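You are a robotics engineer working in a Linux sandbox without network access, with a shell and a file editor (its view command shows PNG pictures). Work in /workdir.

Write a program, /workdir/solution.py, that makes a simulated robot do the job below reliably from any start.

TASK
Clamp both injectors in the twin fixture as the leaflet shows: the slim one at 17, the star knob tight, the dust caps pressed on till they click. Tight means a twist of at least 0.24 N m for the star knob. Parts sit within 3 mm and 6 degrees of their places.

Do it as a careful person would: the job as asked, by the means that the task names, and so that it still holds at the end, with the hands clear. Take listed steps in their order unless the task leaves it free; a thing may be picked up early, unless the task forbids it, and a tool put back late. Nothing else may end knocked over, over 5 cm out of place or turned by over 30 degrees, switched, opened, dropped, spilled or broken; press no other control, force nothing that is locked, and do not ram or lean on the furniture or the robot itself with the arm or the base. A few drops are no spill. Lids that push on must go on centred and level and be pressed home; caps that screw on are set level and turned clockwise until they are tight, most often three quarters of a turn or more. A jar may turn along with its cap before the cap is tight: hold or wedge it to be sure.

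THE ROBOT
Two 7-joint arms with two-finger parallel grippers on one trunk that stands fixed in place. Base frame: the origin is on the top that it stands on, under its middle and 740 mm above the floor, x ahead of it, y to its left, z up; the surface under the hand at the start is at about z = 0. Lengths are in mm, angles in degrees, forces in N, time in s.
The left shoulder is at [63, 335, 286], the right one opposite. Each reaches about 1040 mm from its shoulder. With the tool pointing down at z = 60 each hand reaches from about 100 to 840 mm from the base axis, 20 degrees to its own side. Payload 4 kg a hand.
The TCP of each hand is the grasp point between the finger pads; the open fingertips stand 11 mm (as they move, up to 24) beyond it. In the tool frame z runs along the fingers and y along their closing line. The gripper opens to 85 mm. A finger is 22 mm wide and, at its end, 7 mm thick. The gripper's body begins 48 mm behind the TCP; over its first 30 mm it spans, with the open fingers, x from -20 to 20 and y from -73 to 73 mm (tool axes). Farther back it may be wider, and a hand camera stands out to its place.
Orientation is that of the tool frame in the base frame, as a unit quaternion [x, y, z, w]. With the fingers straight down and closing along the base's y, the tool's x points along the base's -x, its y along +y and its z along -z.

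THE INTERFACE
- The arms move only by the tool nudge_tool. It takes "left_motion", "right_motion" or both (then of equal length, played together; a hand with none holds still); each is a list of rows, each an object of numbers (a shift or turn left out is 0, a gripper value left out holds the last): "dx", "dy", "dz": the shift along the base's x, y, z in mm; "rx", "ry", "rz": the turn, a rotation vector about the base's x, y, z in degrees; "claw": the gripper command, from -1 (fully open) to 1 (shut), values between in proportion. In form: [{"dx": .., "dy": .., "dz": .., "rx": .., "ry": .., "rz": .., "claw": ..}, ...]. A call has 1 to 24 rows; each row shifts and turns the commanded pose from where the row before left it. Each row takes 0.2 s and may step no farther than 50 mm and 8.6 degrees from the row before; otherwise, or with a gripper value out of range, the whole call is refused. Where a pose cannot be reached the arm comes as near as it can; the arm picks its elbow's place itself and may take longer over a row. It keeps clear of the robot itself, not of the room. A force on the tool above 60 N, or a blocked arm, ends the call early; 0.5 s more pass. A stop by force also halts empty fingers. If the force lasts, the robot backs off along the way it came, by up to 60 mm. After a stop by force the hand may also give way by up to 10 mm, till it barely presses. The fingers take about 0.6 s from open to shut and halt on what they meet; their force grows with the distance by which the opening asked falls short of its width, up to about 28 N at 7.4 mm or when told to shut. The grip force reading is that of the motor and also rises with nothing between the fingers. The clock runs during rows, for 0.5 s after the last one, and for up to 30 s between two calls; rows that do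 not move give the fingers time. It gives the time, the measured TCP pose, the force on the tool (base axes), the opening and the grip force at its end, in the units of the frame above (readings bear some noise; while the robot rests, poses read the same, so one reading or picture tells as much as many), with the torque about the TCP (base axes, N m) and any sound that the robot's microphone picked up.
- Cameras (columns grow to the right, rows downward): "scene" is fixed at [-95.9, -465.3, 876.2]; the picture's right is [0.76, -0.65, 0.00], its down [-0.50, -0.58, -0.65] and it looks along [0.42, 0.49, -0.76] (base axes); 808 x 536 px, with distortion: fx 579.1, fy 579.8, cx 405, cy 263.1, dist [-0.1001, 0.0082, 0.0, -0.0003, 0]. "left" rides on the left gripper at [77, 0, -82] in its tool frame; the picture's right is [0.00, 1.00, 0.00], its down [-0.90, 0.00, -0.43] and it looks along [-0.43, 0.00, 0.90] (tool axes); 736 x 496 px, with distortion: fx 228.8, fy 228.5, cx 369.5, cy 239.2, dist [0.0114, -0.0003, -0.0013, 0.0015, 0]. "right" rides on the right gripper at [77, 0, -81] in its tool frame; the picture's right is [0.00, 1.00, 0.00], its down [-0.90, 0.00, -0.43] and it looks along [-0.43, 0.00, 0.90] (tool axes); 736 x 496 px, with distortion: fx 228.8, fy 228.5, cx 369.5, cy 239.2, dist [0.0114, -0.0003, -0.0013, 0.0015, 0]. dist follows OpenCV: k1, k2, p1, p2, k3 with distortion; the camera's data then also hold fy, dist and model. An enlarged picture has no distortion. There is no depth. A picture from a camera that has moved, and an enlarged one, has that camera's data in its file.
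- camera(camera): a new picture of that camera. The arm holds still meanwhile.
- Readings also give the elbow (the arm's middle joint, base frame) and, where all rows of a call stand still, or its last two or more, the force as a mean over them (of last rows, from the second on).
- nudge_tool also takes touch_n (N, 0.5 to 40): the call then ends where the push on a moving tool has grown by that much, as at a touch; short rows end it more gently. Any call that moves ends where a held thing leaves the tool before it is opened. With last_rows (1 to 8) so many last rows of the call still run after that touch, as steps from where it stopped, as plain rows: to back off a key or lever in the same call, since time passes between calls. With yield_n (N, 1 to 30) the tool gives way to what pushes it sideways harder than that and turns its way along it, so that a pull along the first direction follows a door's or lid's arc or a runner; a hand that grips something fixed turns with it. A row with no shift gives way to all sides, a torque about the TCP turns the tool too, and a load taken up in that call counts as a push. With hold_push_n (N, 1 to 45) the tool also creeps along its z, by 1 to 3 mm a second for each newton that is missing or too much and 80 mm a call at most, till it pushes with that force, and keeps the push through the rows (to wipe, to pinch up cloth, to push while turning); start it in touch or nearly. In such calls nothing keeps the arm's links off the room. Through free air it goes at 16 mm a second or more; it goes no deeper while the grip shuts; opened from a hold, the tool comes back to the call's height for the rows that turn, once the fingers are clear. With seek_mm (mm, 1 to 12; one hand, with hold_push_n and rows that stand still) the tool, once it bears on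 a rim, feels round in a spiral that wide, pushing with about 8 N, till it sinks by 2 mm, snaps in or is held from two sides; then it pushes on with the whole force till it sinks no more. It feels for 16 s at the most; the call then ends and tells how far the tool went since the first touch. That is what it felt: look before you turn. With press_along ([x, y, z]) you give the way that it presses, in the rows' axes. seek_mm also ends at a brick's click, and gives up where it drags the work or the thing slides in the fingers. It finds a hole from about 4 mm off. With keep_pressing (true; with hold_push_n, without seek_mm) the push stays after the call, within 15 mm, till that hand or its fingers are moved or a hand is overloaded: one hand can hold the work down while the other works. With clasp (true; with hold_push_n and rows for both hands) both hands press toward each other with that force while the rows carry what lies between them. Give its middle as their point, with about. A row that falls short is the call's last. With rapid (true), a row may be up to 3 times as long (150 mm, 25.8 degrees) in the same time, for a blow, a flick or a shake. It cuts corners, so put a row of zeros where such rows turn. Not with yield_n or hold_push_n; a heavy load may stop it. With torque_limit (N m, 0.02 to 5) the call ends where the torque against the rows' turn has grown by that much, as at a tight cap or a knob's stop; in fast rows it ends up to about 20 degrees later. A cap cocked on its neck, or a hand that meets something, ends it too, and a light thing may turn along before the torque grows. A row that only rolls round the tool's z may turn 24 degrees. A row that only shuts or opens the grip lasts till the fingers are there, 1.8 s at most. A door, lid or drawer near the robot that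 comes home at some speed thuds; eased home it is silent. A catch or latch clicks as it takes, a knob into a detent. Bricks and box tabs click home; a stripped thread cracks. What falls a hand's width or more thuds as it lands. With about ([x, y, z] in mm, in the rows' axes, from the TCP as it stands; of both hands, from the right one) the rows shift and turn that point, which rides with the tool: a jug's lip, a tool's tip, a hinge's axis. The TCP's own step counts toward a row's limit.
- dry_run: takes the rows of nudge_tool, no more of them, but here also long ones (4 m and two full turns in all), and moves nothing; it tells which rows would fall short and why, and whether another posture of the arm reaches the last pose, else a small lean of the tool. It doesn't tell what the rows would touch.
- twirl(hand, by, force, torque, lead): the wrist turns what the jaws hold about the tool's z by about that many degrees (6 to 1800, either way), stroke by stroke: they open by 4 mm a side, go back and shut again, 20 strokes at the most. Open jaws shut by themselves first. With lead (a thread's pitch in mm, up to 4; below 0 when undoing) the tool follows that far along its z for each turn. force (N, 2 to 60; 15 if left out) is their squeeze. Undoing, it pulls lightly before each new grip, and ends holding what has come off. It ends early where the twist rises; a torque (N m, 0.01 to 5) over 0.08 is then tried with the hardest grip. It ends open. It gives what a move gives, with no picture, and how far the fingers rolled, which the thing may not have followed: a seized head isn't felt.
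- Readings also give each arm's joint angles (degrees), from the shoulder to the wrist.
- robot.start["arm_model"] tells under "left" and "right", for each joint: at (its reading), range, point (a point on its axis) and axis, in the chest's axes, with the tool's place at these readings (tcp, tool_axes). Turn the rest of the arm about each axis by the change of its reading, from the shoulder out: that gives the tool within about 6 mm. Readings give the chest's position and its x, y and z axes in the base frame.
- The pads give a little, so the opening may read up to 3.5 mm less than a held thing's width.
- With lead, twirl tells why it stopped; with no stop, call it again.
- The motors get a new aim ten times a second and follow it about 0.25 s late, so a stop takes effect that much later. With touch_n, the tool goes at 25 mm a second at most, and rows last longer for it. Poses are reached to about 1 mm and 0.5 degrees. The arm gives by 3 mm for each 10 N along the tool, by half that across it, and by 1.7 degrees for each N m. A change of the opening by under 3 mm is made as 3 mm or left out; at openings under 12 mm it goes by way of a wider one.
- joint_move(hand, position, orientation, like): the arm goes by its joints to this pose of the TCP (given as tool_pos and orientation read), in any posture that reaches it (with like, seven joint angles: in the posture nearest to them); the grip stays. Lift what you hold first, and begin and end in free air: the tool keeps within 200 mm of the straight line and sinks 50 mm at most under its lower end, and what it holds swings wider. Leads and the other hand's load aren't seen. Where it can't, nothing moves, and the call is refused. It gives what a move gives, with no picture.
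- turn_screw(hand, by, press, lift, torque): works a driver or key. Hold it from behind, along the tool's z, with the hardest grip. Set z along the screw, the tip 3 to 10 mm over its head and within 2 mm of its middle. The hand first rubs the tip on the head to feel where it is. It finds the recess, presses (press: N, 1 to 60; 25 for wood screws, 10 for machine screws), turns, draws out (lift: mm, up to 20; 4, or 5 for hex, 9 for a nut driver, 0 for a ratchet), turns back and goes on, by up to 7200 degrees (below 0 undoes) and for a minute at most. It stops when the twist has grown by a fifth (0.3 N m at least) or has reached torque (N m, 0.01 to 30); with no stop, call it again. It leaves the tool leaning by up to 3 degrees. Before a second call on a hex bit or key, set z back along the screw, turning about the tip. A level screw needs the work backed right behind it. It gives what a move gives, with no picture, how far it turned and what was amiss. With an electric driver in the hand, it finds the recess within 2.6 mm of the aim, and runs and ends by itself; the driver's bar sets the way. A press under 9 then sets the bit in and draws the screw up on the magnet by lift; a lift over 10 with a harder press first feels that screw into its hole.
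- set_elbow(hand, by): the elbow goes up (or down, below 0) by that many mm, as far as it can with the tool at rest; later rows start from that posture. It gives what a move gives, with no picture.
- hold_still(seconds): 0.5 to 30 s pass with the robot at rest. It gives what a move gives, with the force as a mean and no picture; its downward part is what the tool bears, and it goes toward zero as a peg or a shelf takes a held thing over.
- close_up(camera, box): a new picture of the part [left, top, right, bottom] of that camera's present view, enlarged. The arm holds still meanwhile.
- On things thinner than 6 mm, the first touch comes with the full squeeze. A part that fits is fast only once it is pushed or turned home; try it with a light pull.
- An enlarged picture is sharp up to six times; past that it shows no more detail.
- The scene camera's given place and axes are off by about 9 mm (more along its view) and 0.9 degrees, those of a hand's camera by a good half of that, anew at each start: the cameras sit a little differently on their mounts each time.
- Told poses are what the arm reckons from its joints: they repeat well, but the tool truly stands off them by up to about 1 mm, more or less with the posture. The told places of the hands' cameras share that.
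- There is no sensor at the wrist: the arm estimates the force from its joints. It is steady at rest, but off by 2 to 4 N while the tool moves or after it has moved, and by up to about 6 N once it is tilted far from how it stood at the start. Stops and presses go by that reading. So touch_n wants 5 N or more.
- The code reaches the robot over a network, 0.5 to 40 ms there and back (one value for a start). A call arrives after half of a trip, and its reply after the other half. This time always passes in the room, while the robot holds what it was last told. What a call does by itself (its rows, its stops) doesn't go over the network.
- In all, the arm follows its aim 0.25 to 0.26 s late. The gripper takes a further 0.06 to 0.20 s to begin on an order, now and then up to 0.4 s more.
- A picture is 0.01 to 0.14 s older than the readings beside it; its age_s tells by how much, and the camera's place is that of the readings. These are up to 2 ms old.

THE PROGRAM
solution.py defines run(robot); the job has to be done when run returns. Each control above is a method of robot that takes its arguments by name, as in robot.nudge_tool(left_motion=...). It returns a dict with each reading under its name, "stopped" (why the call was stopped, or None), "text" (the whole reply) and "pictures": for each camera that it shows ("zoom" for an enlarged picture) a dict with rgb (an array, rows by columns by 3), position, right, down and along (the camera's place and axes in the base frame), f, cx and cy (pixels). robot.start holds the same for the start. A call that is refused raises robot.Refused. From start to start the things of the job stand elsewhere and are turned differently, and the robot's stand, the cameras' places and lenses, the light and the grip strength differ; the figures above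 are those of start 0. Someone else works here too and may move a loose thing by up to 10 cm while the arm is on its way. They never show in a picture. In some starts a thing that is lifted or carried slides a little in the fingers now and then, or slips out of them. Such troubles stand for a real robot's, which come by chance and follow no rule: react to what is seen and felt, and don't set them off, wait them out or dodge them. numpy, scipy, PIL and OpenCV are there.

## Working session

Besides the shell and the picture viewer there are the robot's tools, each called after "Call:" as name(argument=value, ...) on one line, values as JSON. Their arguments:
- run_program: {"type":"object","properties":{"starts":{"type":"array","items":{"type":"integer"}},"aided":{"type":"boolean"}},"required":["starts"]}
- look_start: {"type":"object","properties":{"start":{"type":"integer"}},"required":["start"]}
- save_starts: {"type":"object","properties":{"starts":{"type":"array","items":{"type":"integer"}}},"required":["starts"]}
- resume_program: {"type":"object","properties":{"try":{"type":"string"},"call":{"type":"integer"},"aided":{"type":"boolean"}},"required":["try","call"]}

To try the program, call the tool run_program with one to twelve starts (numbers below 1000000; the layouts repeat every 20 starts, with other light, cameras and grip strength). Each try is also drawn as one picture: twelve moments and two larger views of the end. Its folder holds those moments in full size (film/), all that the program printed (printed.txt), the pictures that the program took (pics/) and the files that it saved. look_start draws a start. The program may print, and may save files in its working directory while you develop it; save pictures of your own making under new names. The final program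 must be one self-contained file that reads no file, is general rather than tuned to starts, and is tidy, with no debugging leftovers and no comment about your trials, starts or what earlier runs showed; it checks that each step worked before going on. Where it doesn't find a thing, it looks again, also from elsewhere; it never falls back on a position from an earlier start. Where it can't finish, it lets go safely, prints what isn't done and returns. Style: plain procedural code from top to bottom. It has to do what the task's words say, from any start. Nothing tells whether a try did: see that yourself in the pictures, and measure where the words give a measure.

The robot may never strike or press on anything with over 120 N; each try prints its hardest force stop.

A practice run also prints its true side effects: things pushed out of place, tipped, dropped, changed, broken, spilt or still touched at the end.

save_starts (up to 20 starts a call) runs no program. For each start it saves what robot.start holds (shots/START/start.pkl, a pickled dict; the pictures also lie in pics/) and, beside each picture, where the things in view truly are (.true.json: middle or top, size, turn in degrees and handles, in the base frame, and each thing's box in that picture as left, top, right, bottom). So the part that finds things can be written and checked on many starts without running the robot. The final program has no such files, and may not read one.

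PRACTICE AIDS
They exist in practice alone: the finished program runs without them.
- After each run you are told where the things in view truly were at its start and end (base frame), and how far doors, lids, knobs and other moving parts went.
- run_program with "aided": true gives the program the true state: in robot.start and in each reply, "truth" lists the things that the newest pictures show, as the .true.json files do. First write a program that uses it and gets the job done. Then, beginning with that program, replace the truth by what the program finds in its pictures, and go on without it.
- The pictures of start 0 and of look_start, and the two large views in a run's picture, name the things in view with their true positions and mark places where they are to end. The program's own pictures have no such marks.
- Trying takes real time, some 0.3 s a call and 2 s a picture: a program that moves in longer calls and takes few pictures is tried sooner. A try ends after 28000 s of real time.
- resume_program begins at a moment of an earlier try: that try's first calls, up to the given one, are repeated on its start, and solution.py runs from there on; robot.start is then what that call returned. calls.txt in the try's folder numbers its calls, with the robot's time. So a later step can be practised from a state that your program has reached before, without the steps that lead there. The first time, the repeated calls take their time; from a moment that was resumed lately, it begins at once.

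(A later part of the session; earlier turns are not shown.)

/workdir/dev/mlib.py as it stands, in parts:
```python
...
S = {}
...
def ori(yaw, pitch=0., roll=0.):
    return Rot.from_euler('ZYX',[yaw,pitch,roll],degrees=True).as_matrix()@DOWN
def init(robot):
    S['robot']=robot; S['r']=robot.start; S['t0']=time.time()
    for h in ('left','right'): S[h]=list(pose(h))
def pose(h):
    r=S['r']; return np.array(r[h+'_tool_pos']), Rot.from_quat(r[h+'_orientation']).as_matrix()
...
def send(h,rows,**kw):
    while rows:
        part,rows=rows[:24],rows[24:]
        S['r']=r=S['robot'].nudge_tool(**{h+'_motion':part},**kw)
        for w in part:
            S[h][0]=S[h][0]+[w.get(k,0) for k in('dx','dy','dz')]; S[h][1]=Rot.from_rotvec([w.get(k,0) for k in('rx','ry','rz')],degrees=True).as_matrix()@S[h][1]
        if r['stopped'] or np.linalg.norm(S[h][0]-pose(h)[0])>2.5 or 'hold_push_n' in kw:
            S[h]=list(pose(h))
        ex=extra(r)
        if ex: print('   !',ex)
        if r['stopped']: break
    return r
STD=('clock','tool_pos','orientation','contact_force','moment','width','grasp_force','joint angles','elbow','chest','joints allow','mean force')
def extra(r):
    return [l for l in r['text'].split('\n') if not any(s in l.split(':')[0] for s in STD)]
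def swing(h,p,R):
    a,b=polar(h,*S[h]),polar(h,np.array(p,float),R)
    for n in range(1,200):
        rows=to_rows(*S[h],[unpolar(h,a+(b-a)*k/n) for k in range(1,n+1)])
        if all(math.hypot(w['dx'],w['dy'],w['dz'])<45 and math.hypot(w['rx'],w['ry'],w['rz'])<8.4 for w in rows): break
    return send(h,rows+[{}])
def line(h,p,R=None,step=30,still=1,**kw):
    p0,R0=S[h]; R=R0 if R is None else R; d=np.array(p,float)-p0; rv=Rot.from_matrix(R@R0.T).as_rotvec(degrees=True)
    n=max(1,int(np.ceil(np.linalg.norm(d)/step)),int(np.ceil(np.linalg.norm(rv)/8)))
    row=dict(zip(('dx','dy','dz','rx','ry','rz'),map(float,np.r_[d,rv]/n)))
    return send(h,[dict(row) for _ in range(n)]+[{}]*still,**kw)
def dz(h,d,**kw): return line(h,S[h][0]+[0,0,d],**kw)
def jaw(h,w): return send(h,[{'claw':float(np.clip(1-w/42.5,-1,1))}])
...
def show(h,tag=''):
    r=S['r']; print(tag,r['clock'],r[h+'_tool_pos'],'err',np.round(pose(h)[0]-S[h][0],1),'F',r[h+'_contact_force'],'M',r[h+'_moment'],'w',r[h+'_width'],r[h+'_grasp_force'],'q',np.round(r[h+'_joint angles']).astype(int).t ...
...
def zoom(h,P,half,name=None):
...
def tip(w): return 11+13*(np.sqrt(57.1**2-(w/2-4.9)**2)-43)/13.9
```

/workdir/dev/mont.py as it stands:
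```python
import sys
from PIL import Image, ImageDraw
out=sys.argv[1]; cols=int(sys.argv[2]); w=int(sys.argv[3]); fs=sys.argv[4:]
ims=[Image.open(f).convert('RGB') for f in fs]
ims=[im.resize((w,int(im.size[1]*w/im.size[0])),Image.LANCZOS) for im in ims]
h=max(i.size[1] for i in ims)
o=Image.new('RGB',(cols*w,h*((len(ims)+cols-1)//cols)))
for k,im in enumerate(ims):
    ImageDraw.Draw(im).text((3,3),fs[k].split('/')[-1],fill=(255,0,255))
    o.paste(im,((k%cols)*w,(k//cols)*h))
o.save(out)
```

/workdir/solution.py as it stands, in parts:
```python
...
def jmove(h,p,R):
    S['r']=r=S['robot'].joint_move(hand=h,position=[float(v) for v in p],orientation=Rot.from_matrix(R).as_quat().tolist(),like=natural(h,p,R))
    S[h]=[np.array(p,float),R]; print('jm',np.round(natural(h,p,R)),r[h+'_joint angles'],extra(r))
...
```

Call:
run_program(starts=[0], aided=true)

```text
start 0: the program ran to its end; ended at 101 s after 58 calls; force stops 0; side effects: none; picture: runs/007_start0/film.png
truly, at the start (base frame, mm): spray chamber middle [438.0, -52.0, 30.0], turned -85.0 degrees; nozzle seat ring middle [200.0, 387.0, 5.0], turned 33.0 degrees; narrow clamping sleeve middle [171.0, -96.0, 16.0], turned 132.0 degrees; slim injector middle [301.0, 367.0, 64.0], turned -80.0 degrees; spray chamber middle [446.0, 49.0, 30.0], turned -136.0 degrees; nozzle seat ring middle [416.0, 148.0, 5.0], turned 167.0 degrees; wide clamping sleeve middle [235.0, -213.0, 16.0], turned -107.0 degrees; thick injector middle [313.0, 300.0, 64.0], turned -80.0 degrees; clamp bridge middle [462.0, -222.0, 18.0], turned -79.0 degrees; clamp washer middle [361.0, -135.0, 14.0], turned -87.0 degrees; inlet dust cap middle [293.0, -279.0, 8.0], turned -136.0 degrees; inlet dust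 cap middle [319.0, -210.0, 8.0], turned -126.0 degrees; star knob middle [378.0, -209.0, 15.0], turned 141.0 degrees; clamp rest middle [462.0, -222.0, 7.0], turned -79.0 degrees; washer perch middle [361.0, -135.0, 6.0], turned -87.0 degrees; injector fixture leaflet middle [624.0, 45.0, 133.0], turned -89.0 degrees
truly, at the end (base frame, mm): spray chamber middle [335.0, -7.0, 44.0], turned 2.0 degrees; nozzle seat ring middle [200.0, 387.0, 5.0], turned 33.0 degrees; narrow clamping sleeve middle [171.0, -96.0, 16.0], turned 132.0 degrees; slim injector middle [301.0, 367.0, 64.0], turned -80.0 degrees; spray chamber middle [335.0, 97.0, 44.0], turned 134.0 degrees; nozzle seat ring middle [335.0, 97.0, 48.0], turned 171.0 degrees; wide clamping sleeve middle [235.0, -213.0, 16.0], turned -107.0 degrees; thick injector middle [313.0, 300.0, 64.0], turned -80.0 degrees; clamp bridge middle [462.0, -222.0, 18.0], turned -79.0 degrees; clamp washer middle [361.0, -135.0, 14.0], turned -87.0 degrees; inlet dust cap middle [293.0, -279.0, 8.0], turned -136.0 degrees; inlet dust cap middle [319.0, -210.0, 8.0], turned -126.0 degrees; star knob middle [378.0, -209.0, 15.0], turned 141.0 degrees; injector rack middle [307.0, 332.0, 26.0], turned -80.0 degrees; injector fixture leaflet middle [624.0, 45.0, 133.0], turned -89.0 degrees; washer perch middle [361.0, -135.0, 6.0], turned -87.0 degrees
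"stopped in row 19 (left hand): the force on the tool changed by as much as was asked; the commanded pose now lies on the row's line, as far along as the tool got"]
 in 41.8 [334.9, 96.8, 85.4] err [0. 0. 0.] F [1.0, 0.1, 2.1] M [0.11, 0.25, -0.1] w 31.7 27.8 q [74, 33, 47, 122, -37, 41, -92]
   tip z 62.231707022136106
 open 42.9 [334.9, 96.8, 85.4] err [0. 0. 0.] F [0.9, 0.2, 2.0] M [0.13, 0.28, -0.09] w 42.0 0.1 q [74, 33, 47, 122, -37, 41, -92]
b_ch2 at 57.8 [437.6, -51.2, 70.3] err [-0.4  0.8 -0.9] F [0.1, 0.0, 2.0] M [0.18, 0.0, -0.07] w 54.0 0.1 q [42, 45, -6, 86, 6, 50, 130]
 shut 59.4 [438.0, -51.7, 70.8] err [ 0.   0.3 -0.4] F [0.8, 0.5, 2.5] M [0.14, 0.22, -0.11] w 31.7 27.8 q [42, 45, -6, 85, 6, 50, 130]
 up 62.5 [438.0, -51.3, 229.8] err [ 0.   0.7 -0.2] F [0.7, -0.2, 0.0] M [0.29, 0.18, -0.1] w 31.7 27.6 q [41, 34, -8, 73, 5, 72, 131]
b_ch2 over 68.3 [334.3, -7.1, 135.0] err [-0.5 -0.1 -0.2] F [2.5, 0.7, 0.5] M [0.12, 0.39, 0.14] w 31.7 27.1 q [58, 29, 11, 103, -7, 49, 46]
   ! ["stopped in row 19 (left hand): the force on the tool changed by as much as was asked; the commanded pose now lies on the row's line, as far along as the tool got"]
 in 72.7 [334.7, -6.9, 84.6] err [0. 0. 0.] F [2.3, 0.6, 2.5] M [0.14, 0.39, 0.12] w 31.7 27.3 q [58, 34, 11, 106, -9, 41, 48]
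   tip z 61.431707022136095
 open 73.8 [334.7, -6.9, 84.5] err [ 0.   0.  -0.1] F [2.3, 0.3, 2.2] M [0.11, 0.37, 0.13] w 42.0 0.0 q [58, 34, 11, 106, -9, 41, 48]
c_r1 at 86.4 [415.2, 148.0, 27.6] err [-0.8  0.  -0.1] F [1.4, 0.5, 2.9] M [0.24, 0.32, 0.09] w 46.8 0.1 q [54, 43, 40, 116, -47, 38, -73]
 shut 87.5 [416.2, 147.9, 27.6] err [ 0.2 -0.1 -0.1] F [0.4, -0.1, 3.4] M [0.17, 0.3, 0.03] w 25.7 28.3 q [54, 44, 40, 116, -47, 38, -73]
 up 91.2 [415.9, 148.4, 229.9] err [-0.1  0.4 -0.1] F [1.1, 1.8, -1.0] M [0.0, 0.23, -0.29] w 25.7 28.0 q [69, 24, 59, 102, -22, 67, -93]
c_r1 over 95.3 [334.6, 97.1, 114.9] err [-0.2  0.1 -0.8] F [0.3, 0.6, 1.9] M [0.14, 0.17, 0.02] w 25.7 27.4 q [77, 30, 51, 120, -33, 46, -95]
   ! ["stopped in row 9 (left hand): the force on the tool changed by as much as was asked; the commanded pose now lies on the row's line, as far along as the tool got"]
 in 97.6 [335.3, 96.8, 98.0] err [0. 0. 0.] F [2.0, 0.2, 2.7] M [0.43, 0.32, 0.09] w 25.7 27.8 q [75, 32, 49, 121, -36, 43, -93]
   tip z 74.28809444049101
 open 98.5 [334.5, 97.3, 97.7] err [-0.8  0.5 -0.3] F [1.5, 0.2, 0.9] M [0.37, 0.27, 0.09] w 35.5 0.0 q [75, 32, 49, 121, -36, 43, -93]
132.80518007278442
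```

```bash
cd /workdir; head -8 runs/007_start0/printed.txt | cut -c1-300; cd runs/007_start0;  python3 ../../dev/mont.py ../../pics/m1.png 4 480 a_ch1_{hover,shut,over,done}.png c_r1_{hover,shut,over,done}.png; cd /workdir
cat dev/mlib.py > solution.py; cat >> solution.py <<'EOF'
F=np.array([334.8,45.05]); H17=F+[0,52]; H21=F-[0,52]
def fetch(h,xy,yaw,ztip,w,name,pitch=0,up=230):
    R=ori(yaw,pitch); T=np.r_[xy,ztip]-R[:,2]*tip(w)
    swing(h,[T[0],T[1],230],R); jaw(h,w+22)
    line(h,T+[0,0,60]); zoom(h,[*xy,ztip],32,name+'_hover')
    line(h,T,step=15); show(h,name+' at')
    jaw(h,0); show(h,' shut'); zoom(h,[*xy,ztip],32,name+'_shut')
    dz(h,20,step=10); line(h,[T[0],T[1],up])
def place(h,xy,yaw,ztip0,ztip1,w,name,pitch=0,n=8,up=230,side=None):
    R=ori(yaw,pitch); T=np.r_[xy,ztip0]-R[:,2]*tip(w)
    swing(h,[T[0],T[1],max(up,T[2]+20)],R); line(h,T+[0,0,10]); zoom(h,[*xy,ztip0-5],45,name+'_over')
    if side: zoom(side,[*xy,ztip0-40],90,name+'_side')
    line(h,T,step=5); show(h,name+' over')
    dz(h,ztip1-ztip0,step=3,touch_n=n); show(h,' in'); print('   tip z',pose(h)[0][2]-tip(w)*R[2,2]*-1)
    jaw(h,w+10); line(h,[T[0],T[1],S[h][0][2]+50]); zoom(h,[*xy,ztip1],35,name+'_done'); line(h,[T[0],T[1],max(up,S[h][0][2])])
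def run(robot):
    init(robot)
    h='left'
    fetch(h,[200,387],202,5,25,'d_r2',pitch=-20)
    place(h,[230,130],140,12,0,25,'d_r2s',pitch=-20)
    fetch(h,[230,130],90,4,25,'e_r2')
    place(h,H21,90,92,66,25,'e_r2')
    fetch(h,[171,-96],0,21,34,'f_nar'); place(h,H17,270,105,66,34,'f_nar')
    fetch(h,[235,-213],0,21,34,'g_wide'); place(h,H21,90,105,66,34,'g_wide')
    swing('right',[300,-260,160],ori(90,-45))
    fetch(h,[301,367],100,99,14,'h_slim',up=290); place(h,H17,180,197,100,14,'h_slim',up=290,side='right')
    fetch(h,[313,300],100,99,14,'i_thick',up=290); place(h,H21,180,197,100,14,'i_thick',up=290,side='right')
    zoom('right',[*F,100],100,'side_all')
    zoom('right',S[h][0]+[0,0,80],170,'side_hand')
EOF
```

```text
jm [ -45.   -5.    0.  107.    0.   78. -135.] [-47.5, -5.1, -2.0, 107.2, -0.2, 78.1, -134.2] []
jm [ 37.  10.   0.  97.   0.  73. 143.] [34.4, 10.3, -2.7, 96.4, 0.5, 73.3, 142.8] []
a_ch1 at 22.0 [445.3, 49.0, 71.0] err [-0.7  0.  -0.2] F [0.5, 0.4, 1.0] M [0.13, 0.16, -0.04] w 54.5 0.1 q [35, 39, -1, 98, 1, 42, 143]
 shut 23.6 [445.5, 48.9, 71.4] err [-0.5 -0.1  0.2] F [1.3, 0.5, 0.5] M [0.09, 0.19, -0.09] w 31.7 28.3 q [35, 39, -2, 98, 1, 42, 143]
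 up 26.7 [445.8, 49.2, 230.3] err [-0.2  0.2  0.3] F [0.2, 0.3, 0.0] M [0.34, 0.11, -0.09] w 31.7 28.0 q [34, 27, -2, 86, 1, 67, 143]
a_ch1 over 37.4 [334.6, 97.4, 135.4] err [-0.2  0.4  0.2] F [0.9, 1.3, 1.0] M [-0.07, 0.33, -0.09] w 31.7 27.7 q [79, 28, 53, 118, -30, 48, -98]
   ! ["stopped in row 19 (left hand): the force on the tool changed by as much as was asked; the commanded pose now lies on the row's line, as far along as the tool got"]
 in 41.8 [334.9, 96.8, 85.4] err [0. 0. 0.] F [1.0, 0.1, 2.1] M [0.11, 0.25, -0.1] w 31.7 27.8 q [74, 33, 47, 122, -37, 41, -92]
```

View /workdir/pics/m1.png

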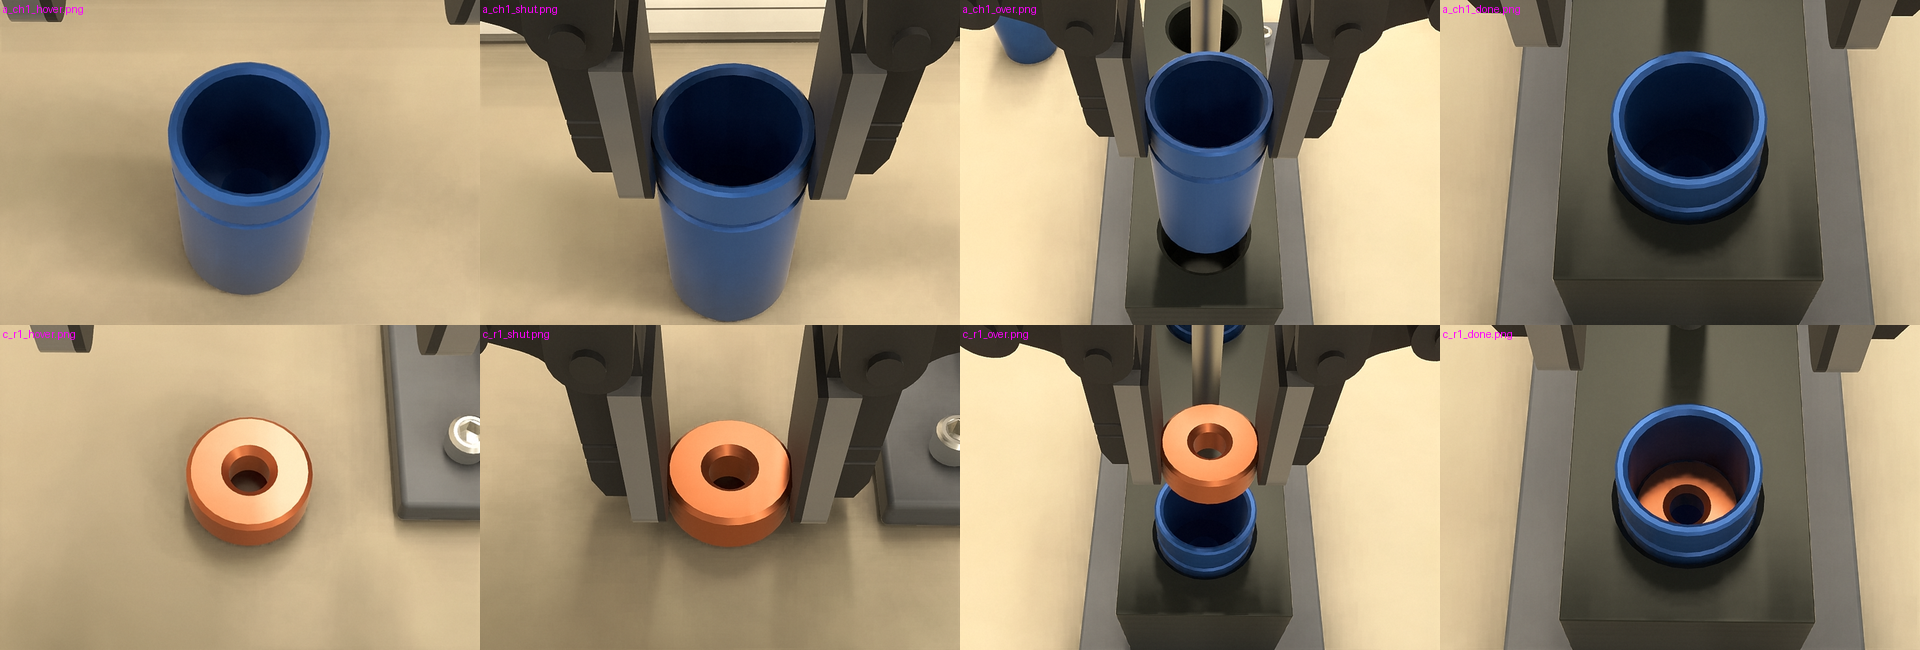

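Call:
resume_program(try="007_start0", call=58, aided=true)

```text
start 0: the program crashed; ended at 107 s after 3 calls; force stops 0; side effects: none; picture: runs/008_start0/film.png
truly, at the start (base frame, mm): spray chamber middle [438.0, -52.0, 30.0], turned -85.0 degrees; nozzle seat ring middle [200.0, 387.0, 5.0], turned 33.0 degrees; narrow clamping sleeve middle [171.0, -96.0, 16.0], turned 132.0 degrees; slim injector middle [301.0, 367.0, 64.0], turned -80.0 degrees; spray chamber middle [446.0, 49.0, 30.0], turned -136.0 degrees; nozzle seat ring middle [416.0, 148.0, 5.0], turned 167.0 degrees; wide clamping sleeve middle [235.0, -213.0, 16.0], turned -107.0 degrees; thick injector middle [313.0, 300.0, 64.0], turned -80.0 degrees; clamp bridge middle [462.0, -222.0, 18.0], turned -79.0 degrees; clamp washer middle [361.0, -135.0, 14.0], turned -87.0 degrees; inlet dust cap middle [293.0, -279.0, 8.0], turned -136.0 degrees; inlet dust cap middle [319.0, -210.0, 8.0], turned -126.0 degrees; star knob middle [378.0, -209.0, 15.0], turned 141.0 degrees; clamp rest middle [462.0, -222.0, 7.0], turned -79.0 degrees; washer perch middle [361.0, -135.0, 6.0], turned -87.0 degrees; injector fixture leaflet middle [624.0, 45.0, 133.0], turned -89.0 degrees
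truly, at the end (base frame, mm): spray chamber middle [335.0, -7.0, 44.0], turned 2.0 degrees; nozzle seat ring middle [200.0, 387.0, 5.0], turned 33.0 degrees; narrow clamping sleeve middle [171.0, -96.0, 16.0], turned 132.0 degrees; slim injector middle [301.0, 367.0, 64.0], turned -80.0 degrees; spray chamber middle [335.0, 97.0, 44.0], turned 134.0 degrees; nozzle seat ring middle [335.0, 97.0, 48.0], turned 171.0 degrees; wide clamping sleeve middle [235.0, -213.0, 16.0], turned -107.0 degrees; thick injector middle [313.0, 300.0, 64.0], turned -80.0 degrees; clamp bridge middle [462.0, -222.0, 18.0], turned -79.0 degrees; clamp washer middle [361.0, -135.0, 14.0], turned -87.0 degrees; inlet dust cap middle [293.0, -279.0, 8.0], turned -136.0 degrees; inlet dust cap middle [319.0, -210.0, 8.0], turned -126.0 degrees; star knob middle [378.0, -209.0, 15.0], turned 141.0 degrees; injector rack middle [307.0, 332.0, 26.0], turned -80.0 degrees; spacer collar middle [275.0, -555.0, 5.0], turned -90.0 degrees; thread guard cap middle [350.0, -550.0, 7.0], turned -90.0 degrees
Traceback (most recent call last):
  File "solution.py", line 98, in run
    fetch(h,[200,387],202,5,25,'d_r2',pitch=-20)
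    ~~~~~^^^^^^^^^^^^^^^^^^^^^^^^^^^^^^^^^^^^^^^
  File "solution.py", line 84, in fetch
    line(h,T+[0,0,60]); zoom(h,[*xy,ztip],32,name+'_hover')
                        ~~~~^^^^^^^^^^^^^^^^^^^^^^^^^^^^^^^
  File "solution.py", line 70, in zoom
    k=S['robot'].start['pictures'][h]
      ~~~~~~~~~~~~~~~~~~~~~~~~~~~~^^^
KeyError: 'left'
```

```bash
cd /workdir; sed -i "s/k=S\['robot'\].start\['pictures'\]\[h\]/k=dict(cx=369.5,cy=239.2,f=228.8)/" solution.py dev/mlib.py; sed -i "s/if ex: print('   !',ex)/if ex: print('   !',[e[:110] for e in ex])/" solution.py dev/mlib.py
```

```text
(no output)
```

Call:
resume_program(try="007_start0", call=58, aided=true)

```text
start 0: the program ran to its end; ended at 265 s after 116 calls; force stops 1, the hardest at 60 N; side effects: none; picture: runs/009_start0/film.png
truly, at the start (base frame, mm): spray chamber middle [438.0, -52.0, 30.0], turned -85.0 degrees; nozzle seat ring middle [200.0, 387.0, 5.0], turned 33.0 degrees; narrow clamping sleeve middle [171.0, -96.0, 16.0], turned 132.0 degrees; slim injector middle [301.0, 367.0, 64.0], turned -80.0 degrees; spray chamber middle [446.0, 49.0, 30.0], turned -136.0 degrees; nozzle seat ring middle [416.0, 148.0, 5.0], turned 167.0 degrees; wide clamping sleeve middle [235.0, -213.0, 16.0], turned -107.0 degrees; thick injector middle [313.0, 300.0, 64.0], turned -80.0 degrees; clamp bridge middle [462.0, -222.0, 18.0], turned -79.0 degrees; clamp washer middle [361.0, -135.0, 14.0], turned -87.0 degrees; inlet dust cap middle [293.0, -279.0, 8.0], turned -136.0 degrees; inlet dust cap middle [319.0, -210.0, 8.0], turned -126.0 degrees; star knob middle [378.0, -209.0, 15.0], turned 141.0 degrees; clamp rest middle [462.0, -222.0, 7.0], turned -79.0 degrees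; washer perch middle [361.0, -135.0, 6.0], turned -87.0 degrees; injector fixture leaflet middle [624.0, 45.0, 133.0], turned -89.0 degrees
truly, at the end (base frame, mm): spray chamber middle [335.0, -7.0, 44.0], turned 2.0 degrees; narrow clamping sleeve middle [336.0, 97.0, 70.0], turned 42.0 degrees; slim injector middle [336.0, 97.0, 95.0], turned 0.0 degrees; spray chamber middle [335.0, 97.0, 44.0], turned 134.0 degrees; nozzle seat ring middle [336.0, 97.0, 48.0], turned 171.0 degrees; wide clamping sleeve middle [335.0, -7.0, 70.0], turned -16.0 degrees; thick injector middle [335.0, -7.0, 95.0], turned 0.0 degrees; clamp bridge middle [462.0, -222.0, 18.0], turned -79.0 degrees; clamp washer middle [361.0, -135.0, 14.0], turned -87.0 degrees; inlet dust cap middle [293.0, -279.0, 8.0], turned -136.0 degrees; inlet dust cap middle [319.0, -210.0, 8.0], turned -126.0 degrees; star knob middle [378.0, -209.0, 15.0], turned 141.0 degrees; washer perch middle [361.0, -135.0, 6.0], turned -87.0 degrees; clamp rest middle [462.0, -222.0, 7.0], turned -79.0 degrees; thread guard cap middle [350.0, -550.0, 7.0], turned -90.0 degrees; drive pin middle [425.0, -547.0, 26.0], turned -90.0 degrees
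 [1.9, 1.8, 1.7] M [-0.14, 0.38, -0.15] w 36.0 0.1 q [29, 12, 45, 139, -16, 33, 108]
   ! ['stops so far: 1, the hardest at 60 N']
 shut 220.2 [300.3, 368.0, 123.0] err [-0.7  1.  -0.2] F [1.9, 1.8, 1.8] M [-0.17, 0.42, -0.13] w 13.7 28.0 q [29, 12, 45, 139, -16, 33, 108]
   ! ['stops so far: 1, the hardest at 60 N']
   ! ['stops so far: 1, the hardest at 60 N']
   ! ['stops so far: 1, the hardest at 60 N']
   ! ['stops so far: 1, the hardest at 60 N']
   ! ['stops so far: 1, the hardest at 60 N']
h_slim over 228.7 [334.3, 97.2, 221.3] err [-0.5  0.2  0.1] F [0.8, 0.2, 0.1] M [0.04, 0.28, 0.01] w 13.7 27.9 q [72, 14, 40, 110, -11, 60, -28]
   ! ['stops so far: 1, the hardest at 60 N', 'stopped in row 24 (left hand): the force on the tool changed by as much as was asked; the commanded pose now l']
 in 234.4 [334.9, 97.1, 154.0] err [0. 0. 0.] F [0.0, 1.6, 2.7] M [0.14, 0.1, -0.15] w 13.7 27.9 q [69, 21, 38, 116, -18, 48, -21]
   tip z 129.84907797699788
   ! ['stops so far: 1, the hardest at 60 N']
   ! ['stops so far: 1, the hardest at 60 N']
   ! ['stops so far: 1, the hardest at 60 N']
   ! ['stops so far: 1, the hardest at 60 N']
   ! ['stops so far: 1, the hardest at 60 N']
   ! ['stops so far: 1, the hardest at 60 N']
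   ! ['stops so far: 1, the hardest at 60 N']
i_thick at 244.7 [312.7, 301.0, 122.8] err [-0.3  1.  -0.4] F [0.5, 0.4, 1.9] M [0.18, 0.15, -0.15] w 36.0 0.1 q [46, 15, 48, 137, -19, 35, 97]
   ! ['stops so far: 1, the hardest at 60 N']
 shut 245.8 [312.7, 301.0, 122.7] err [-0.3  1.  -0.5] F [0.1, -0.7, 2.4] M [0.18, 0.02, -0.21] w 13.7 28.1 q [46, 14, 48, 137, -19, 34, 97]
   ! ['stops so far: 1, the hardest at 60 N']
   ! ['stops so far: 1, the hardest at 60 N']
   ! ['stops so far: 1, the hardest at 60 N']
   ! ['stops so far: 1, the hardest at 60 N']
   ! ['stops so far: 1, the hardest at 60 N']
i_thick over 254.3 [334.5, -6.1, 221.1] err [-0.3  0.9 -0.1] F [-0.4, 0.5, -0.1] M [0.15, 0.01, 0.22] w 13.7 28.6 q [78, 24, 39, 97, -17, 64, -34]
   ! ['stops so far: 1, the hardest at 60 N']
   ! ['stops so far: 1, the hardest at 60 N', 'stopped in row 3 (left hand): the force on the tool changed by as much as was asked; the commanded pose now li']
 in 260.7 [334.9, -6.4, 154.2] err [0. 0. 0.] F [0.8, 0.4, -0.5] M [0.15, 0.3, 0.03] w 13.7 27.6 q [76, 30, 37, 103, -22, 54, -30]
   tip z 130.04907797699786
   ! ['stops so far: 1, the hardest at 60 N']
   ! ['stops so far: 1, the hardest at 60 N']
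   ! ['stops so far: 1, the hardest at 60 N']
```

```bash
cd /workdir; sed -i "s/'mean force')/'mean force','stops so far')/" dev/mlib.py; grep -v "^   ! \['stops so far: 1, the hardest at 60 N'\]" runs/009_start0/printed.txt | cut -c1-230 | head -42; cd runs/009_start0; python3 ../../dev/mont.py ../../pics/m1.png 4 480 d_r2_shut.png d_r2s_done.png e_r2_over.png e_r2_done.png  f_nar_{hover,shut,over,done}.png h_slim_{hover,shut,over,done}.png h_slim_side.png i_thick_side.png side_all.png side_hand.png
```

```text
d_r2 at 108.4 [207.1, 389.6, 28.5] err [-0.4 -0.4  1.2] F [0.6, 0.7, 1.5] M [0.14, 0.17, 0.23] w 47.5 0.0 q [7, 40, 40, 142, -41, 34, 48]
 shut 110.0 [207.3, 389.9, 28.4] err [-0.2 -0.1  1.1] F [0.8, 0.5, 1.7] M [0.1, 0.18, 0.16] w 25.7 27.8 q [7, 40, 40, 142, -41, 34, 48]
   ! ['stops so far: 1, the hardest at 60 N', 'stopped in row 8 (left hand): the force on the tool passed its limit at 60 N (the readings are from after the ']
d_r2s over 120.6 [233.7, 125.6, 35.4] err [0. 0. 0.] F [-2.6, 4.2, 1.2] M [-0.27, -0.12, 0.1] w 25.2 28.2 q [67, 39, 28, 124, -27, 43, 22]
   ! ['stops so far: 1, the hardest at 60 N', 'stopped in row 3 (left hand): the force on the tool changed by as much as was asked; the commanded pose now li']
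 in 121.8 [233.5, 126.0, 31.3] err [0. 0. 0.] F [-1.6, 5.6, 1.4] M [-0.48, -0.13, 0.28] w 25.2 27.5 q [66, 40, 28, 123, -27, 43, 22]
   tip z 9.018097320957047
e_r2 at 133.2 [229.5, 130.0, 27.3] err [-0.5  0.  -0.4] F [0.1, 0.1, 1.4] M [0.21, 0.08, 0.11] w 47.3 0.0 q [57, 31, 10, 141, -29, 10, 70]
 shut 134.3 [229.4, 130.2, 27.1] err [-0.6  0.2 -0.6] F [0.1, 0.2, 1.4] M [0.17, 0.05, 0.09] w 25.7 27.6 q [57, 31, 10, 141, -29, 10, 70]
e_r2 over 142.4 [333.9, -6.7, 114.5] err [-0.9  0.3 -1.2] F [1.0, -0.1, 1.1] M [0.36, 0.33, 0.08] w 25.7 28.0 q [71, 32, 29, 106, -21, 47, 59]
   ! ['stops so far: 1, the hardest at 60 N', 'stopped in row 9 (left hand): the force on the tool changed by as much as was asked; the commanded pose now li']
 in 144.6 [334.8, -7.4, 98.0] err [0. 0. 0.] F [1.5, 0.8, 2.9] M [0.3, 0.35, -0.14] w 25.7 27.6 q [70, 34, 28, 106, -22, 45, 60]
   tip z 74.28809444049101
f_nar at 155.8 [171.0, -95.6, 43.5] err [ 0.   0.4 -0.5] F [-0.4, 0.2, 1.6] M [0.32, -0.04, -0.01] w 56.4 0.2 q [79, 39, 6, 107, -6, 34, 111]
 shut 157.4 [171.0, -95.7, 43.8] err [ 0.   0.3 -0.2] F [-0.5, 0.2, 1.8] M [0.3, -0.04, 0.0] w 34.8 27.6 q [79, 39, 6, 107, -6, 34, 111]
f_nar over 171.6 [334.5, 97.2, 128.5] err [-0.3  0.2  0.5] F [-0.3, -0.4, 1.7] M [0.26, 0.19, 0.01] w 34.8 27.6 q [87, 36, 69, 119, -42, 55, -85]
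   ! ['stops so far: 1, the hardest at 60 N', 'stopped in row 12 (left hand): the force on the tool changed by as much as was asked; the commanded pose now l']
 in 174.6 [335.1, 97.1, 97.3] err [0. 0. 0.] F [0.8, 0.1, 3.6] M [0.21, 0.19, -0.08] w 34.8 28.0 q [84, 39, 64, 121, -47, 50, -81]
   tip z 74.32576012433145
g_wide at 190.7 [233.8, -213.1, 43.8] err [-1.2 -0.1 -0.2] F [-0.1, 0.6, 0.9] M [0.19, 0.17, -0.06] w 55.9 0.1 q [73, 51, 1, 78, -1, 51, 109]
 shut 192.3 [233.8, -213.1, 44.0] err [-1.2 -0.1  0. ] F [0.1, 0.4, 1.1] M [0.19, 0.12, -0.04] w 34.8 28.2 q [73, 51, 1, 78, -1, 51, 109]
g_wide over 201.5 [334.5, -7.1, 128.4] err [-0.3 -0.1  0.4] F [1.1, 0.3, 0.5] M [0.27, 0.32, -0.1] w 34.8 27.6 q [66, 30, 23, 105, -15, 48, 54]
   ! ['stops so far: 1, the hardest at 60 N', 'stopped in row 13 (left hand): the force on the tool changed by as much as was asked; the commanded pose now l']
 in 204.6 [334.6, -7.6, 97.9] err [0. 0. 0.] F [-0.4, 0.7, 1.8] M [0.26, -0.07, 0.15] w 34.8 27.5 q [65, 33, 21, 107, -17, 43, 55]
   tip z 74.92576012433146
h_slim at 219.1 [300.3, 368.1, 122.9] err [-0.7  1.1 -0.3] F [1.9, 1.8, 1.7] M [-0.14, 0.38, -0.15] w 36.0 0.1 q [29, 12, 45, 139, -16, 33, 108]
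 shut 220.2 [300.3, 368.0, 123.0] err [-0.7  1.  -0.2] F [1.9, 1.8, 1.8] M [-0.17, 0.42, -0.13] w 13.7 28.0 q [29, 12, 45, 139, -16, 33, 108]
h_slim over 228.7 [334.3, 97.2, 221.3] err [-0.5  0.2  0.1] F [0.8, 0.2, 0.1] M [0.04, 0.28, 0.01] w 13.7 27.9 q [72, 14, 40, 110, -11, 60, -28]
   ! ['stops so far: 1, the hardest at 60 N', 'stopped in row 24 (left hand): the force on the tool changed by as much as was asked; the commanded pose now l']
 in 234.4 [334.9, 97.1, 154.0] err [0. 0. 0.] F [0.0, 1.6, 2.7] M [0.14, 0.1, -0.15] w 13.7 27.9 q [69, 21, 38, 116, -18, 48, -21]
   tip z 129.84907797699788
i_thick at 244.7 [312.7, 301.0, 122.8] err [-0.3  1.  -0.4] F [0.5, 0.4, 1.9] M [0.18, 0.15, -0.15] w 36.0 0.1 q [46, 15, 48, 137, -19, 35, 97]
 shut 245.8 [312.7, 301.0, 122.7] err [-0.3  1.  -0.5] F [0.1, -0.7, 2.4] M [0.18, 0.02, -0.21] w 13.7 28.1 q [46, 14, 48, 137, -19, 34, 97]
i_thick over 254.3 [334.5, -6.1, 221.1] err [-0.3  0.9 -0.1] F [-0.4, 0.5, -0.1] M [0.15, 0.01, 0.22] w 13.7 28.6 q [78, 24, 39, 97, -17, 64, -34]
   ! ['stops so far: 1, the hardest at 60 N', 'stopped in row 3 (left hand): the force on the tool changed by as much as was asked; the commanded pose now li']
 in 260.7 [334.9, -6.4, 154.2] err [0. 0. 0.] F [0.8, 0.4, -0.5] M [0.15, 0.3, 0.03] w 13.7 27.6 q [76, 30, 37, 103, -22, 54, -30]
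   tip z 130.04907797699786
```

View /workdir/pics/m1.png

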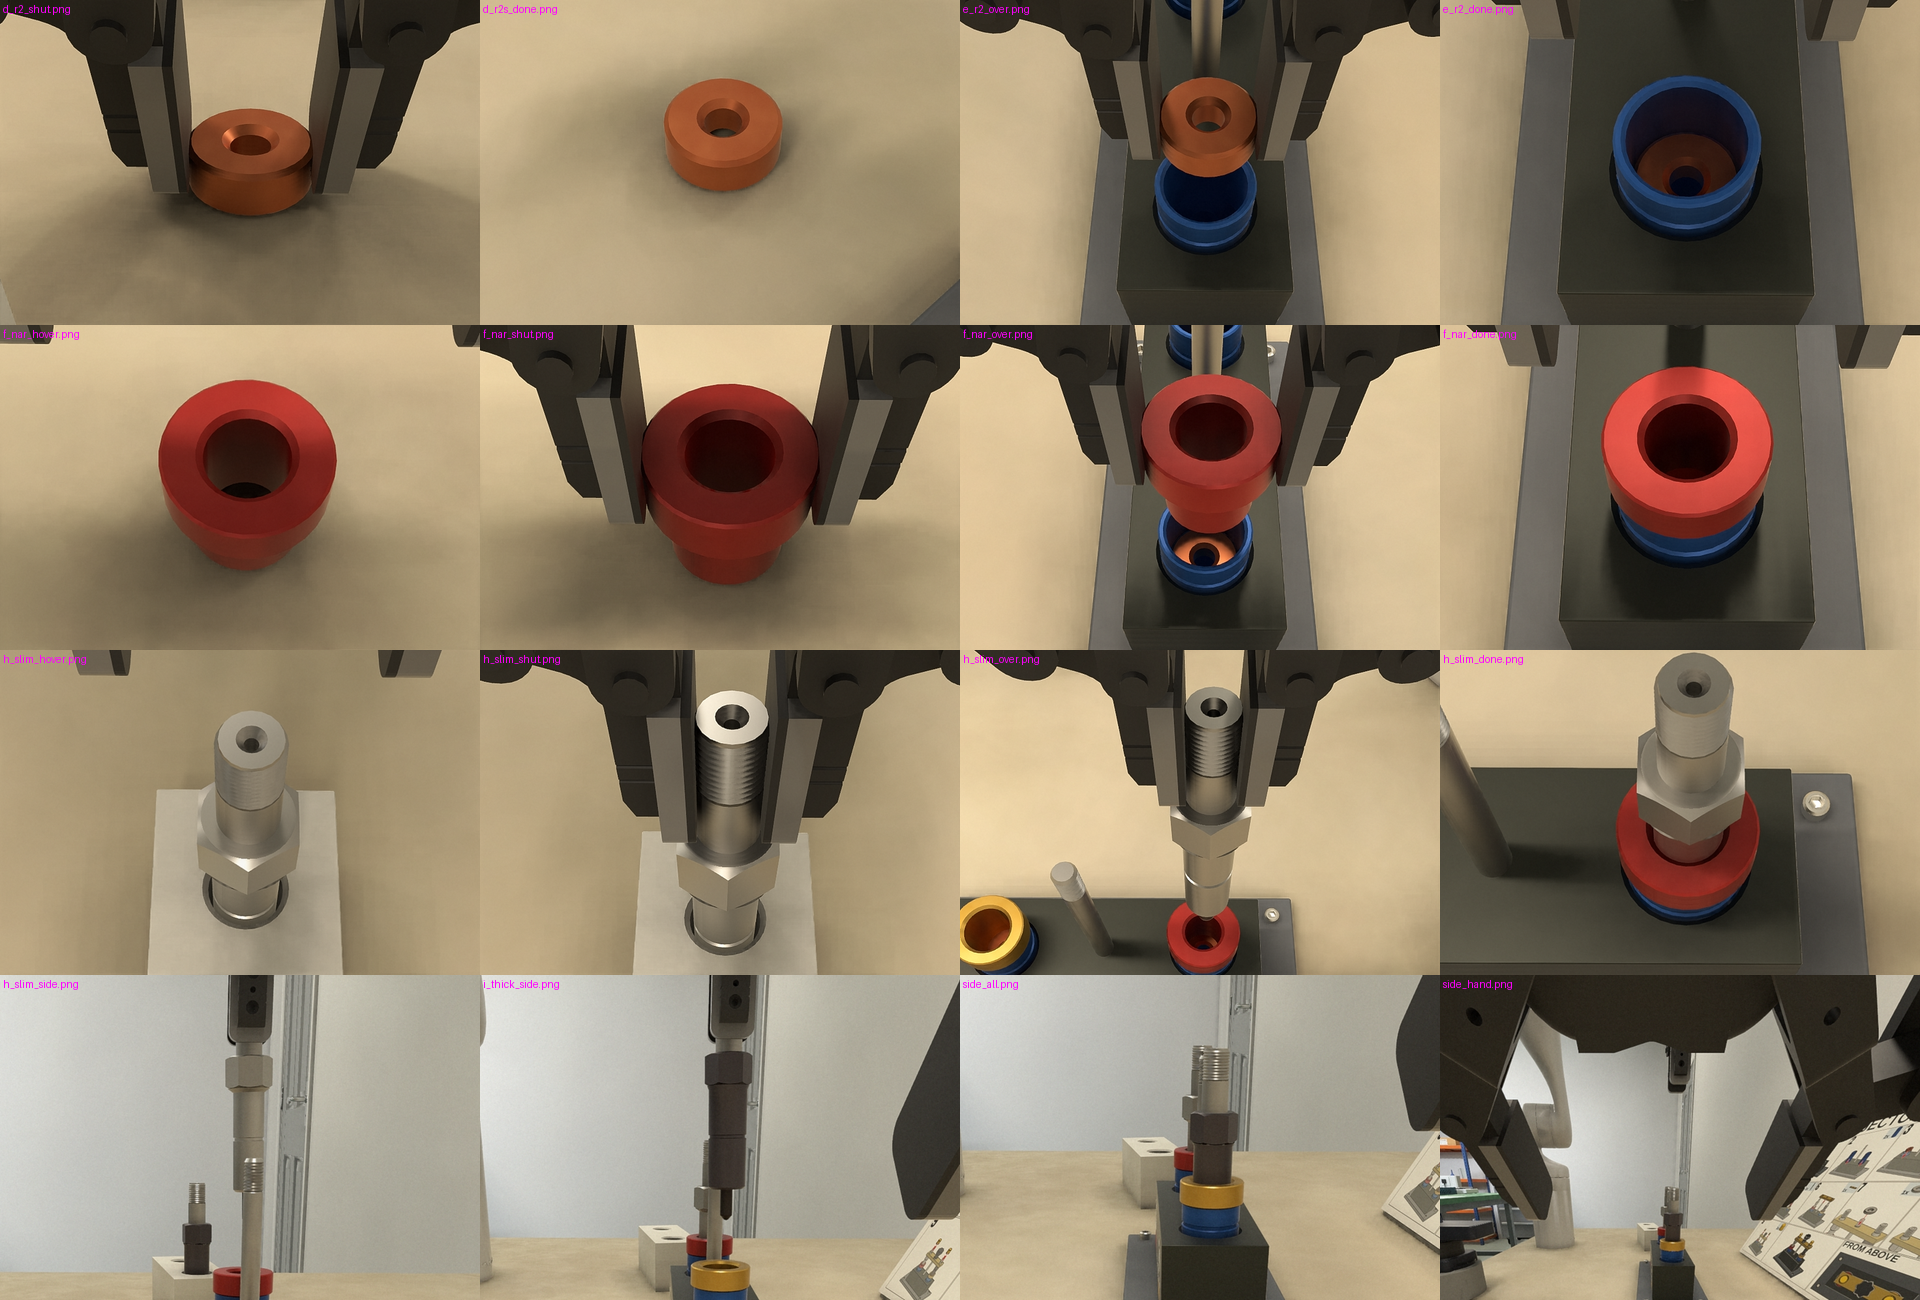

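```bash
cd /workdir; tail -2 runs/009_start0/calls.txt; sed -n 68,76p runs/009_start0/calls.txt; ls runs/009_start0/film
python3 - <<'EOF'
s=open('solution.py').read()
head=open('dev/mlib.py').read()+s[s.index('F=np.array([334.8'):s.index('def run(')]
open('dev/exphead.py','w').write(head)
EOF
cat dev/exphead.py > solution.py; cat >> solution.py <<'EOF'
def run(robot):
    init(robot)
    h='left'
    swing('right',[250,-520,330],ori(0))
    fetch(h,[462,-222],101,14.5,28,'j_bridge'); place(h,F,90,165,120,28,'j_bridge')
    fetch(h,[361,-135],3,11,25,'k_washer'); place(h,F,90,156,130,25,'k_washer')
    fetch(h,[378,-209],90,18,34,'l_knob')
    R=ori(90); T=np.r_[F,175+tip(34)]
    swing(h,[*F,230],R); zoom(h,[*F,170],45,'l_knob_over'); line(h,T,step=5); show(h,'over')
    dz(h,-20,step=2,touch_n=6); show(h,'touch'); print(pose(h)[0][2]-tip(34)); zoom(h,[*F,165],35,'l_knob_touch')
    for i in range(3):
        S['r']=r=robot.twirl(hand=h,by=720,force=15,torque=0.4,lead=1.5); S[h]=list(pose(h)); print(extra(r)); show(h,'twirl'); zoom(h,[*F,160],35,f'l_knob_tw{i}')
        print([t for t in S['r'].get('truth',[]) if 'knob' in t['name']])
EOF
```

```text
173 264.5 s close_up
174 264.8 s close_up
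68 115.8 s nudge_tool
69 117.7 s nudge_tool
70 117.7 s close_up
71 120.6 s nudge_tool
72 121.8 s nudge_tool
73 123.4 s nudge_tool
74 124.5 s nudge_tool
75 124.5 s close_up
76 126.7 s nudge_tool
00_100s.png
01_111s.png
02_118s.png
03_131s.png
04_148s.png
05_157s.png
06_176s.png
07_186s.png
08_212s.png
09_235s.png
10_249s.png
11_265s.png
```

Call:
resume_program(try="009_start0", call=174, aided=true)

```text
start 0: the program ran to its end; ended at 503 s after 57 calls; force stops 1, the hardest at 60 N; side effects: none; picture: runs/010_start0/film.png
truly, at the start (base frame, mm): spray chamber middle [438.0, -52.0, 30.0], turned -85.0 degrees; nozzle seat ring middle [200.0, 387.0, 5.0], turned 33.0 degrees; narrow clamping sleeve middle [171.0, -96.0, 16.0], turned 132.0 degrees; slim injector middle [301.0, 367.0, 64.0], turned -80.0 degrees; spray chamber middle [446.0, 49.0, 30.0], turned -136.0 degrees; nozzle seat ring middle [416.0, 148.0, 5.0], turned 167.0 degrees; wide clamping sleeve middle [235.0, -213.0, 16.0], turned -107.0 degrees; thick injector middle [313.0, 300.0, 64.0], turned -80.0 degrees; clamp bridge middle [462.0, -222.0, 18.0], turned -79.0 degrees; clamp washer middle [361.0, -135.0, 14.0], turned -87.0 degrees; inlet dust cap middle [293.0, -279.0, 8.0], turned -136.0 degrees; inlet dust cap middle [319.0, -210.0, 8.0], turned -126.0 degrees; star knob middle [378.0, -209.0, 15.0], turned 141.0 degrees; clamp rest middle [462.0, -222.0, 7.0], turned -79.0 degrees; washer perch middle [361.0, -135.0, 6.0], turned -87.0 degrees; injector fixture leaflet middle [624.0, 45.0, 133.0], turned -89.0 degrees
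truly, at the end (base frame, mm): spray chamber middle [335.0, -7.0, 44.0], turned 2.0 degrees; narrow clamping sleeve middle [336.0, 97.0, 70.0], turned 42.0 degrees; spray chamber middle [335.0, 97.0, 44.0], turned 134.0 degrees; nozzle seat ring middle [336.0, 98.0, 48.0], turned 171.0 degrees; wide clamping sleeve middle [335.0, -6.0, 70.0], turned -16.0 degrees; thick injector middle [335.0, -6.0, 95.0], turned -3.0 degrees; clamp bridge middle [336.0, 45.0, 128.0], turned -90.0 degrees; clamp washer middle [335.0, 45.0, 135.0], turned 0.0 degrees; inlet dust cap middle [293.0, -279.0, 8.0], turned -136.0 degrees; inlet dust cap middle [319.0, -210.0, 8.0], turned -126.0 degrees; star knob middle [335.0, 45.0, 152.0], turned 142.0 degrees; washer perch middle [361.0, -135.0, 6.0], turned -87.0 degrees; injector fixture leaflet middle [624.0, 45.0, 133.0], turned -89.0 degrees; injector rack middle [307.0, 332.0, 26.0], turned -80.0 degrees; spacer collar middle [275.0, -555.0, 5.0], turned -90.0 degrees; thread guard cap middle [350.0, -550.0, 7.0], turned -90.0 degrees
ed pose now l']
 in 287.8 [335.1, 45.7, 148.4] err [0. 0. 0.] F [1.2, 1.0, -1.1] M [0.14, 0.36, -0.17] w 28.1 27.8 q [61, 24, 20, 111, -11, 47, 56]
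   tip z 124.89549182402611
k_washer at 298.4 [361.1, -135.1, 34.4] err [ 0.1 -0.1 -0.3] F [1.3, 0.8, 1.6] M [0.09, 0.31, -0.01] w 46.8 0.1 q [57, 50, 0, 82, 0, 48, 120]
 shut 299.6 [361.1, -135.2, 34.5] err [ 0.1 -0.2 -0.2] F [1.2, 0.9, 1.5] M [0.09, 0.29, -0.02] w 25.2 27.6 q [57, 50, 0, 82, 0, 48, 120]
k_washer over 308.2 [335.0, 45.1, 179.7] err [ 0.2  0.1 -0. ] F [1.2, 0.5, 0.2] M [0.03, 0.26, 0.01] w 25.2 28.0 q [61, 21, 20, 108, -8, 53, 53]
   ! ['stopped in row 10 (left hand): the force on the tool changed by as much as was asked; the commanded pose now l']
 in 310.8 [334.8, 44.8, 157.0] err [0. 0. 0.] F [0.3, 0.0, 3.4] M [0.29, 0.16, 0.0] w 25.2 27.5 q [61, 23, 20, 110, -10, 49, 54]
   tip z 133.28809444049102
l_knob at 321.0 [378.3, -209.5, 40.4] err [ 0.3 -0.5 -0.6] F [0.5, 0.0, 1.7] M [0.37, 0.19, 0.08] w 56.4 0.2 q [67, 58, 17, 63, -16, 61, 40]
 shut 322.6 [378.1, -209.5, 40.2] err [ 0.1 -0.5 -0.8] F [0.2, 0.1, 1.8] M [0.36, 0.17, 0.09] w 34.1 27.9 q [67, 58, 17, 63, -16, 61, 40]
over 330.3 [334.7, 44.6, 197.4] err [-0.1 -0.5 -0.6] F [0.3, 1.1, 2.0] M [0.0, 0.11, -0.08] w 34.1 27.7 q [62, 19, 20, 106, -8, 56, 52]
   ! ['stopped in row 9 (left hand): the force on the tool changed by as much as was asked; the commanded pose now li']
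touch 332.7 [334.6, 44.4, 186.3] err [0. 0. 0.] F [0.1, 0.4, 1.3] M [0.06, 0.16, 0.06] w 34.1 27.7 q [61, 20, 20, 107, -8, 54, 53]
163.32576012433145
['fingers rolled: 720.0', 'strokes: 5']
twirl 383.7 [334.9, 44.8, 183.4] err [0. 0. 0.] F [1.0, 1.9, 1.4] M [-0.1, 0.25, -0.12] w 51.1 0.0 q [-1, 47, -81, 105, 49, 73, 176]
[{'name': 'star knob', 'centre': [335.0, 45.0, 158.0], 'size': [35.0, 34.0, 30.0], 'yaw': 141.0, 'tilt': 0, 'foot_top_z': [143.0, 173.0]}]
['fingers rolled: 720.0', 'strokes: 5']
twirl 443.5 [334.9, 45.4, 180.4] err [0. 0. 0.] F [1.7, -0.2, 0.7] M [0.28, 0.46, -0.02] w 51.1 0.1 q [-1, 47, -81, 105, 49, 73, 175]
[{'name': 'star knob', 'centre': [335.0, 45.0, 155.0], 'size': [35.0, 34.0, 30.0], 'yaw': 142.0, 'tilt': 0, 'foot_top_z': [140.0, 170.0]}]
['fingers rolled: 720.0', 'strokes: 5']
twirl 503.5 [334.6, 45.0, 178.1] err [0. 0. 0.] F [0.4, 1.3, -0.4] M [0.04, 0.17, -0.12] w 51.1 0.0 q [-1, 46, -80, 106, 49, 72, 175]
[{'name': 'star knob', 'centre': [335.0, 45.0, 152.0], 'size': [35.0, 34.0, 30.0], 'yaw': 142.0, 'tilt': 0, 'foot_top_z': [137.0, 167.0]}]
```

```bash
cd /workdir; cat dev/exphead.py > solution.py; cat >> solution.py <<'EOF'
def run(robot):
    init(robot)
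    h='left'
    S['r']=r=robot.twirl(hand=h,by=360,force=15,torque=0.4,lead=1.5); S[h]=list(pose(h)); print(extra(r)); show(h,'twirl'); zoom(h,[*F,160],35,f'l_knob_tw')
    print([t for t in S['r'].get('truth',[]) if 'knob' in t['name']])
    dz(h,60); zoom(h,[*F,150],70,f'l_knob_done')
    jmove(h,[335,0,280],ori(0))
    for xy,H,nm,yaw in (([293,-279],H17,'m_cap1',270),([319,-210],H21,'n_cap2',90)):
        fetch(h,xy,90,4,18,nm)
        R=ori(yaw); swing(h,[*H,230],R); line(h,[*H,175+tip(18)]); zoom(h,[*H,165],35,nm+'_over')
        line(h,[*H,163+tip(18)],step=4); show(h,'over')
        dz(h,-22,step=1.5,touch_n=6); show(h,'touch'); print(pose(h)[0][2]-tip(18))
        for i in range(7):
            dz(h,-1.5); show(h,'push'); 
        print([t for t in S['r'].get('truth',[]) if 'cap' in t['name']])
        dz(h,3); jaw(h,35); dz(h,50); zoom(h,[*H,150],35,nm+'_done')
    swing(h,[330,100,330],ori(0)); jaw(h,85)
    swing('right',[330,-250,330],ori(90,-70))
    for i,(y,w) in enumerate([(0,85),(90,85),(90,45),(90,0)]):
        swing(h,[330,100,330],ori(y)); jaw(h,w)
        zoom('right',[330,100,440],170,f'grip{i}')
EOF
```

```text
(no output)
```

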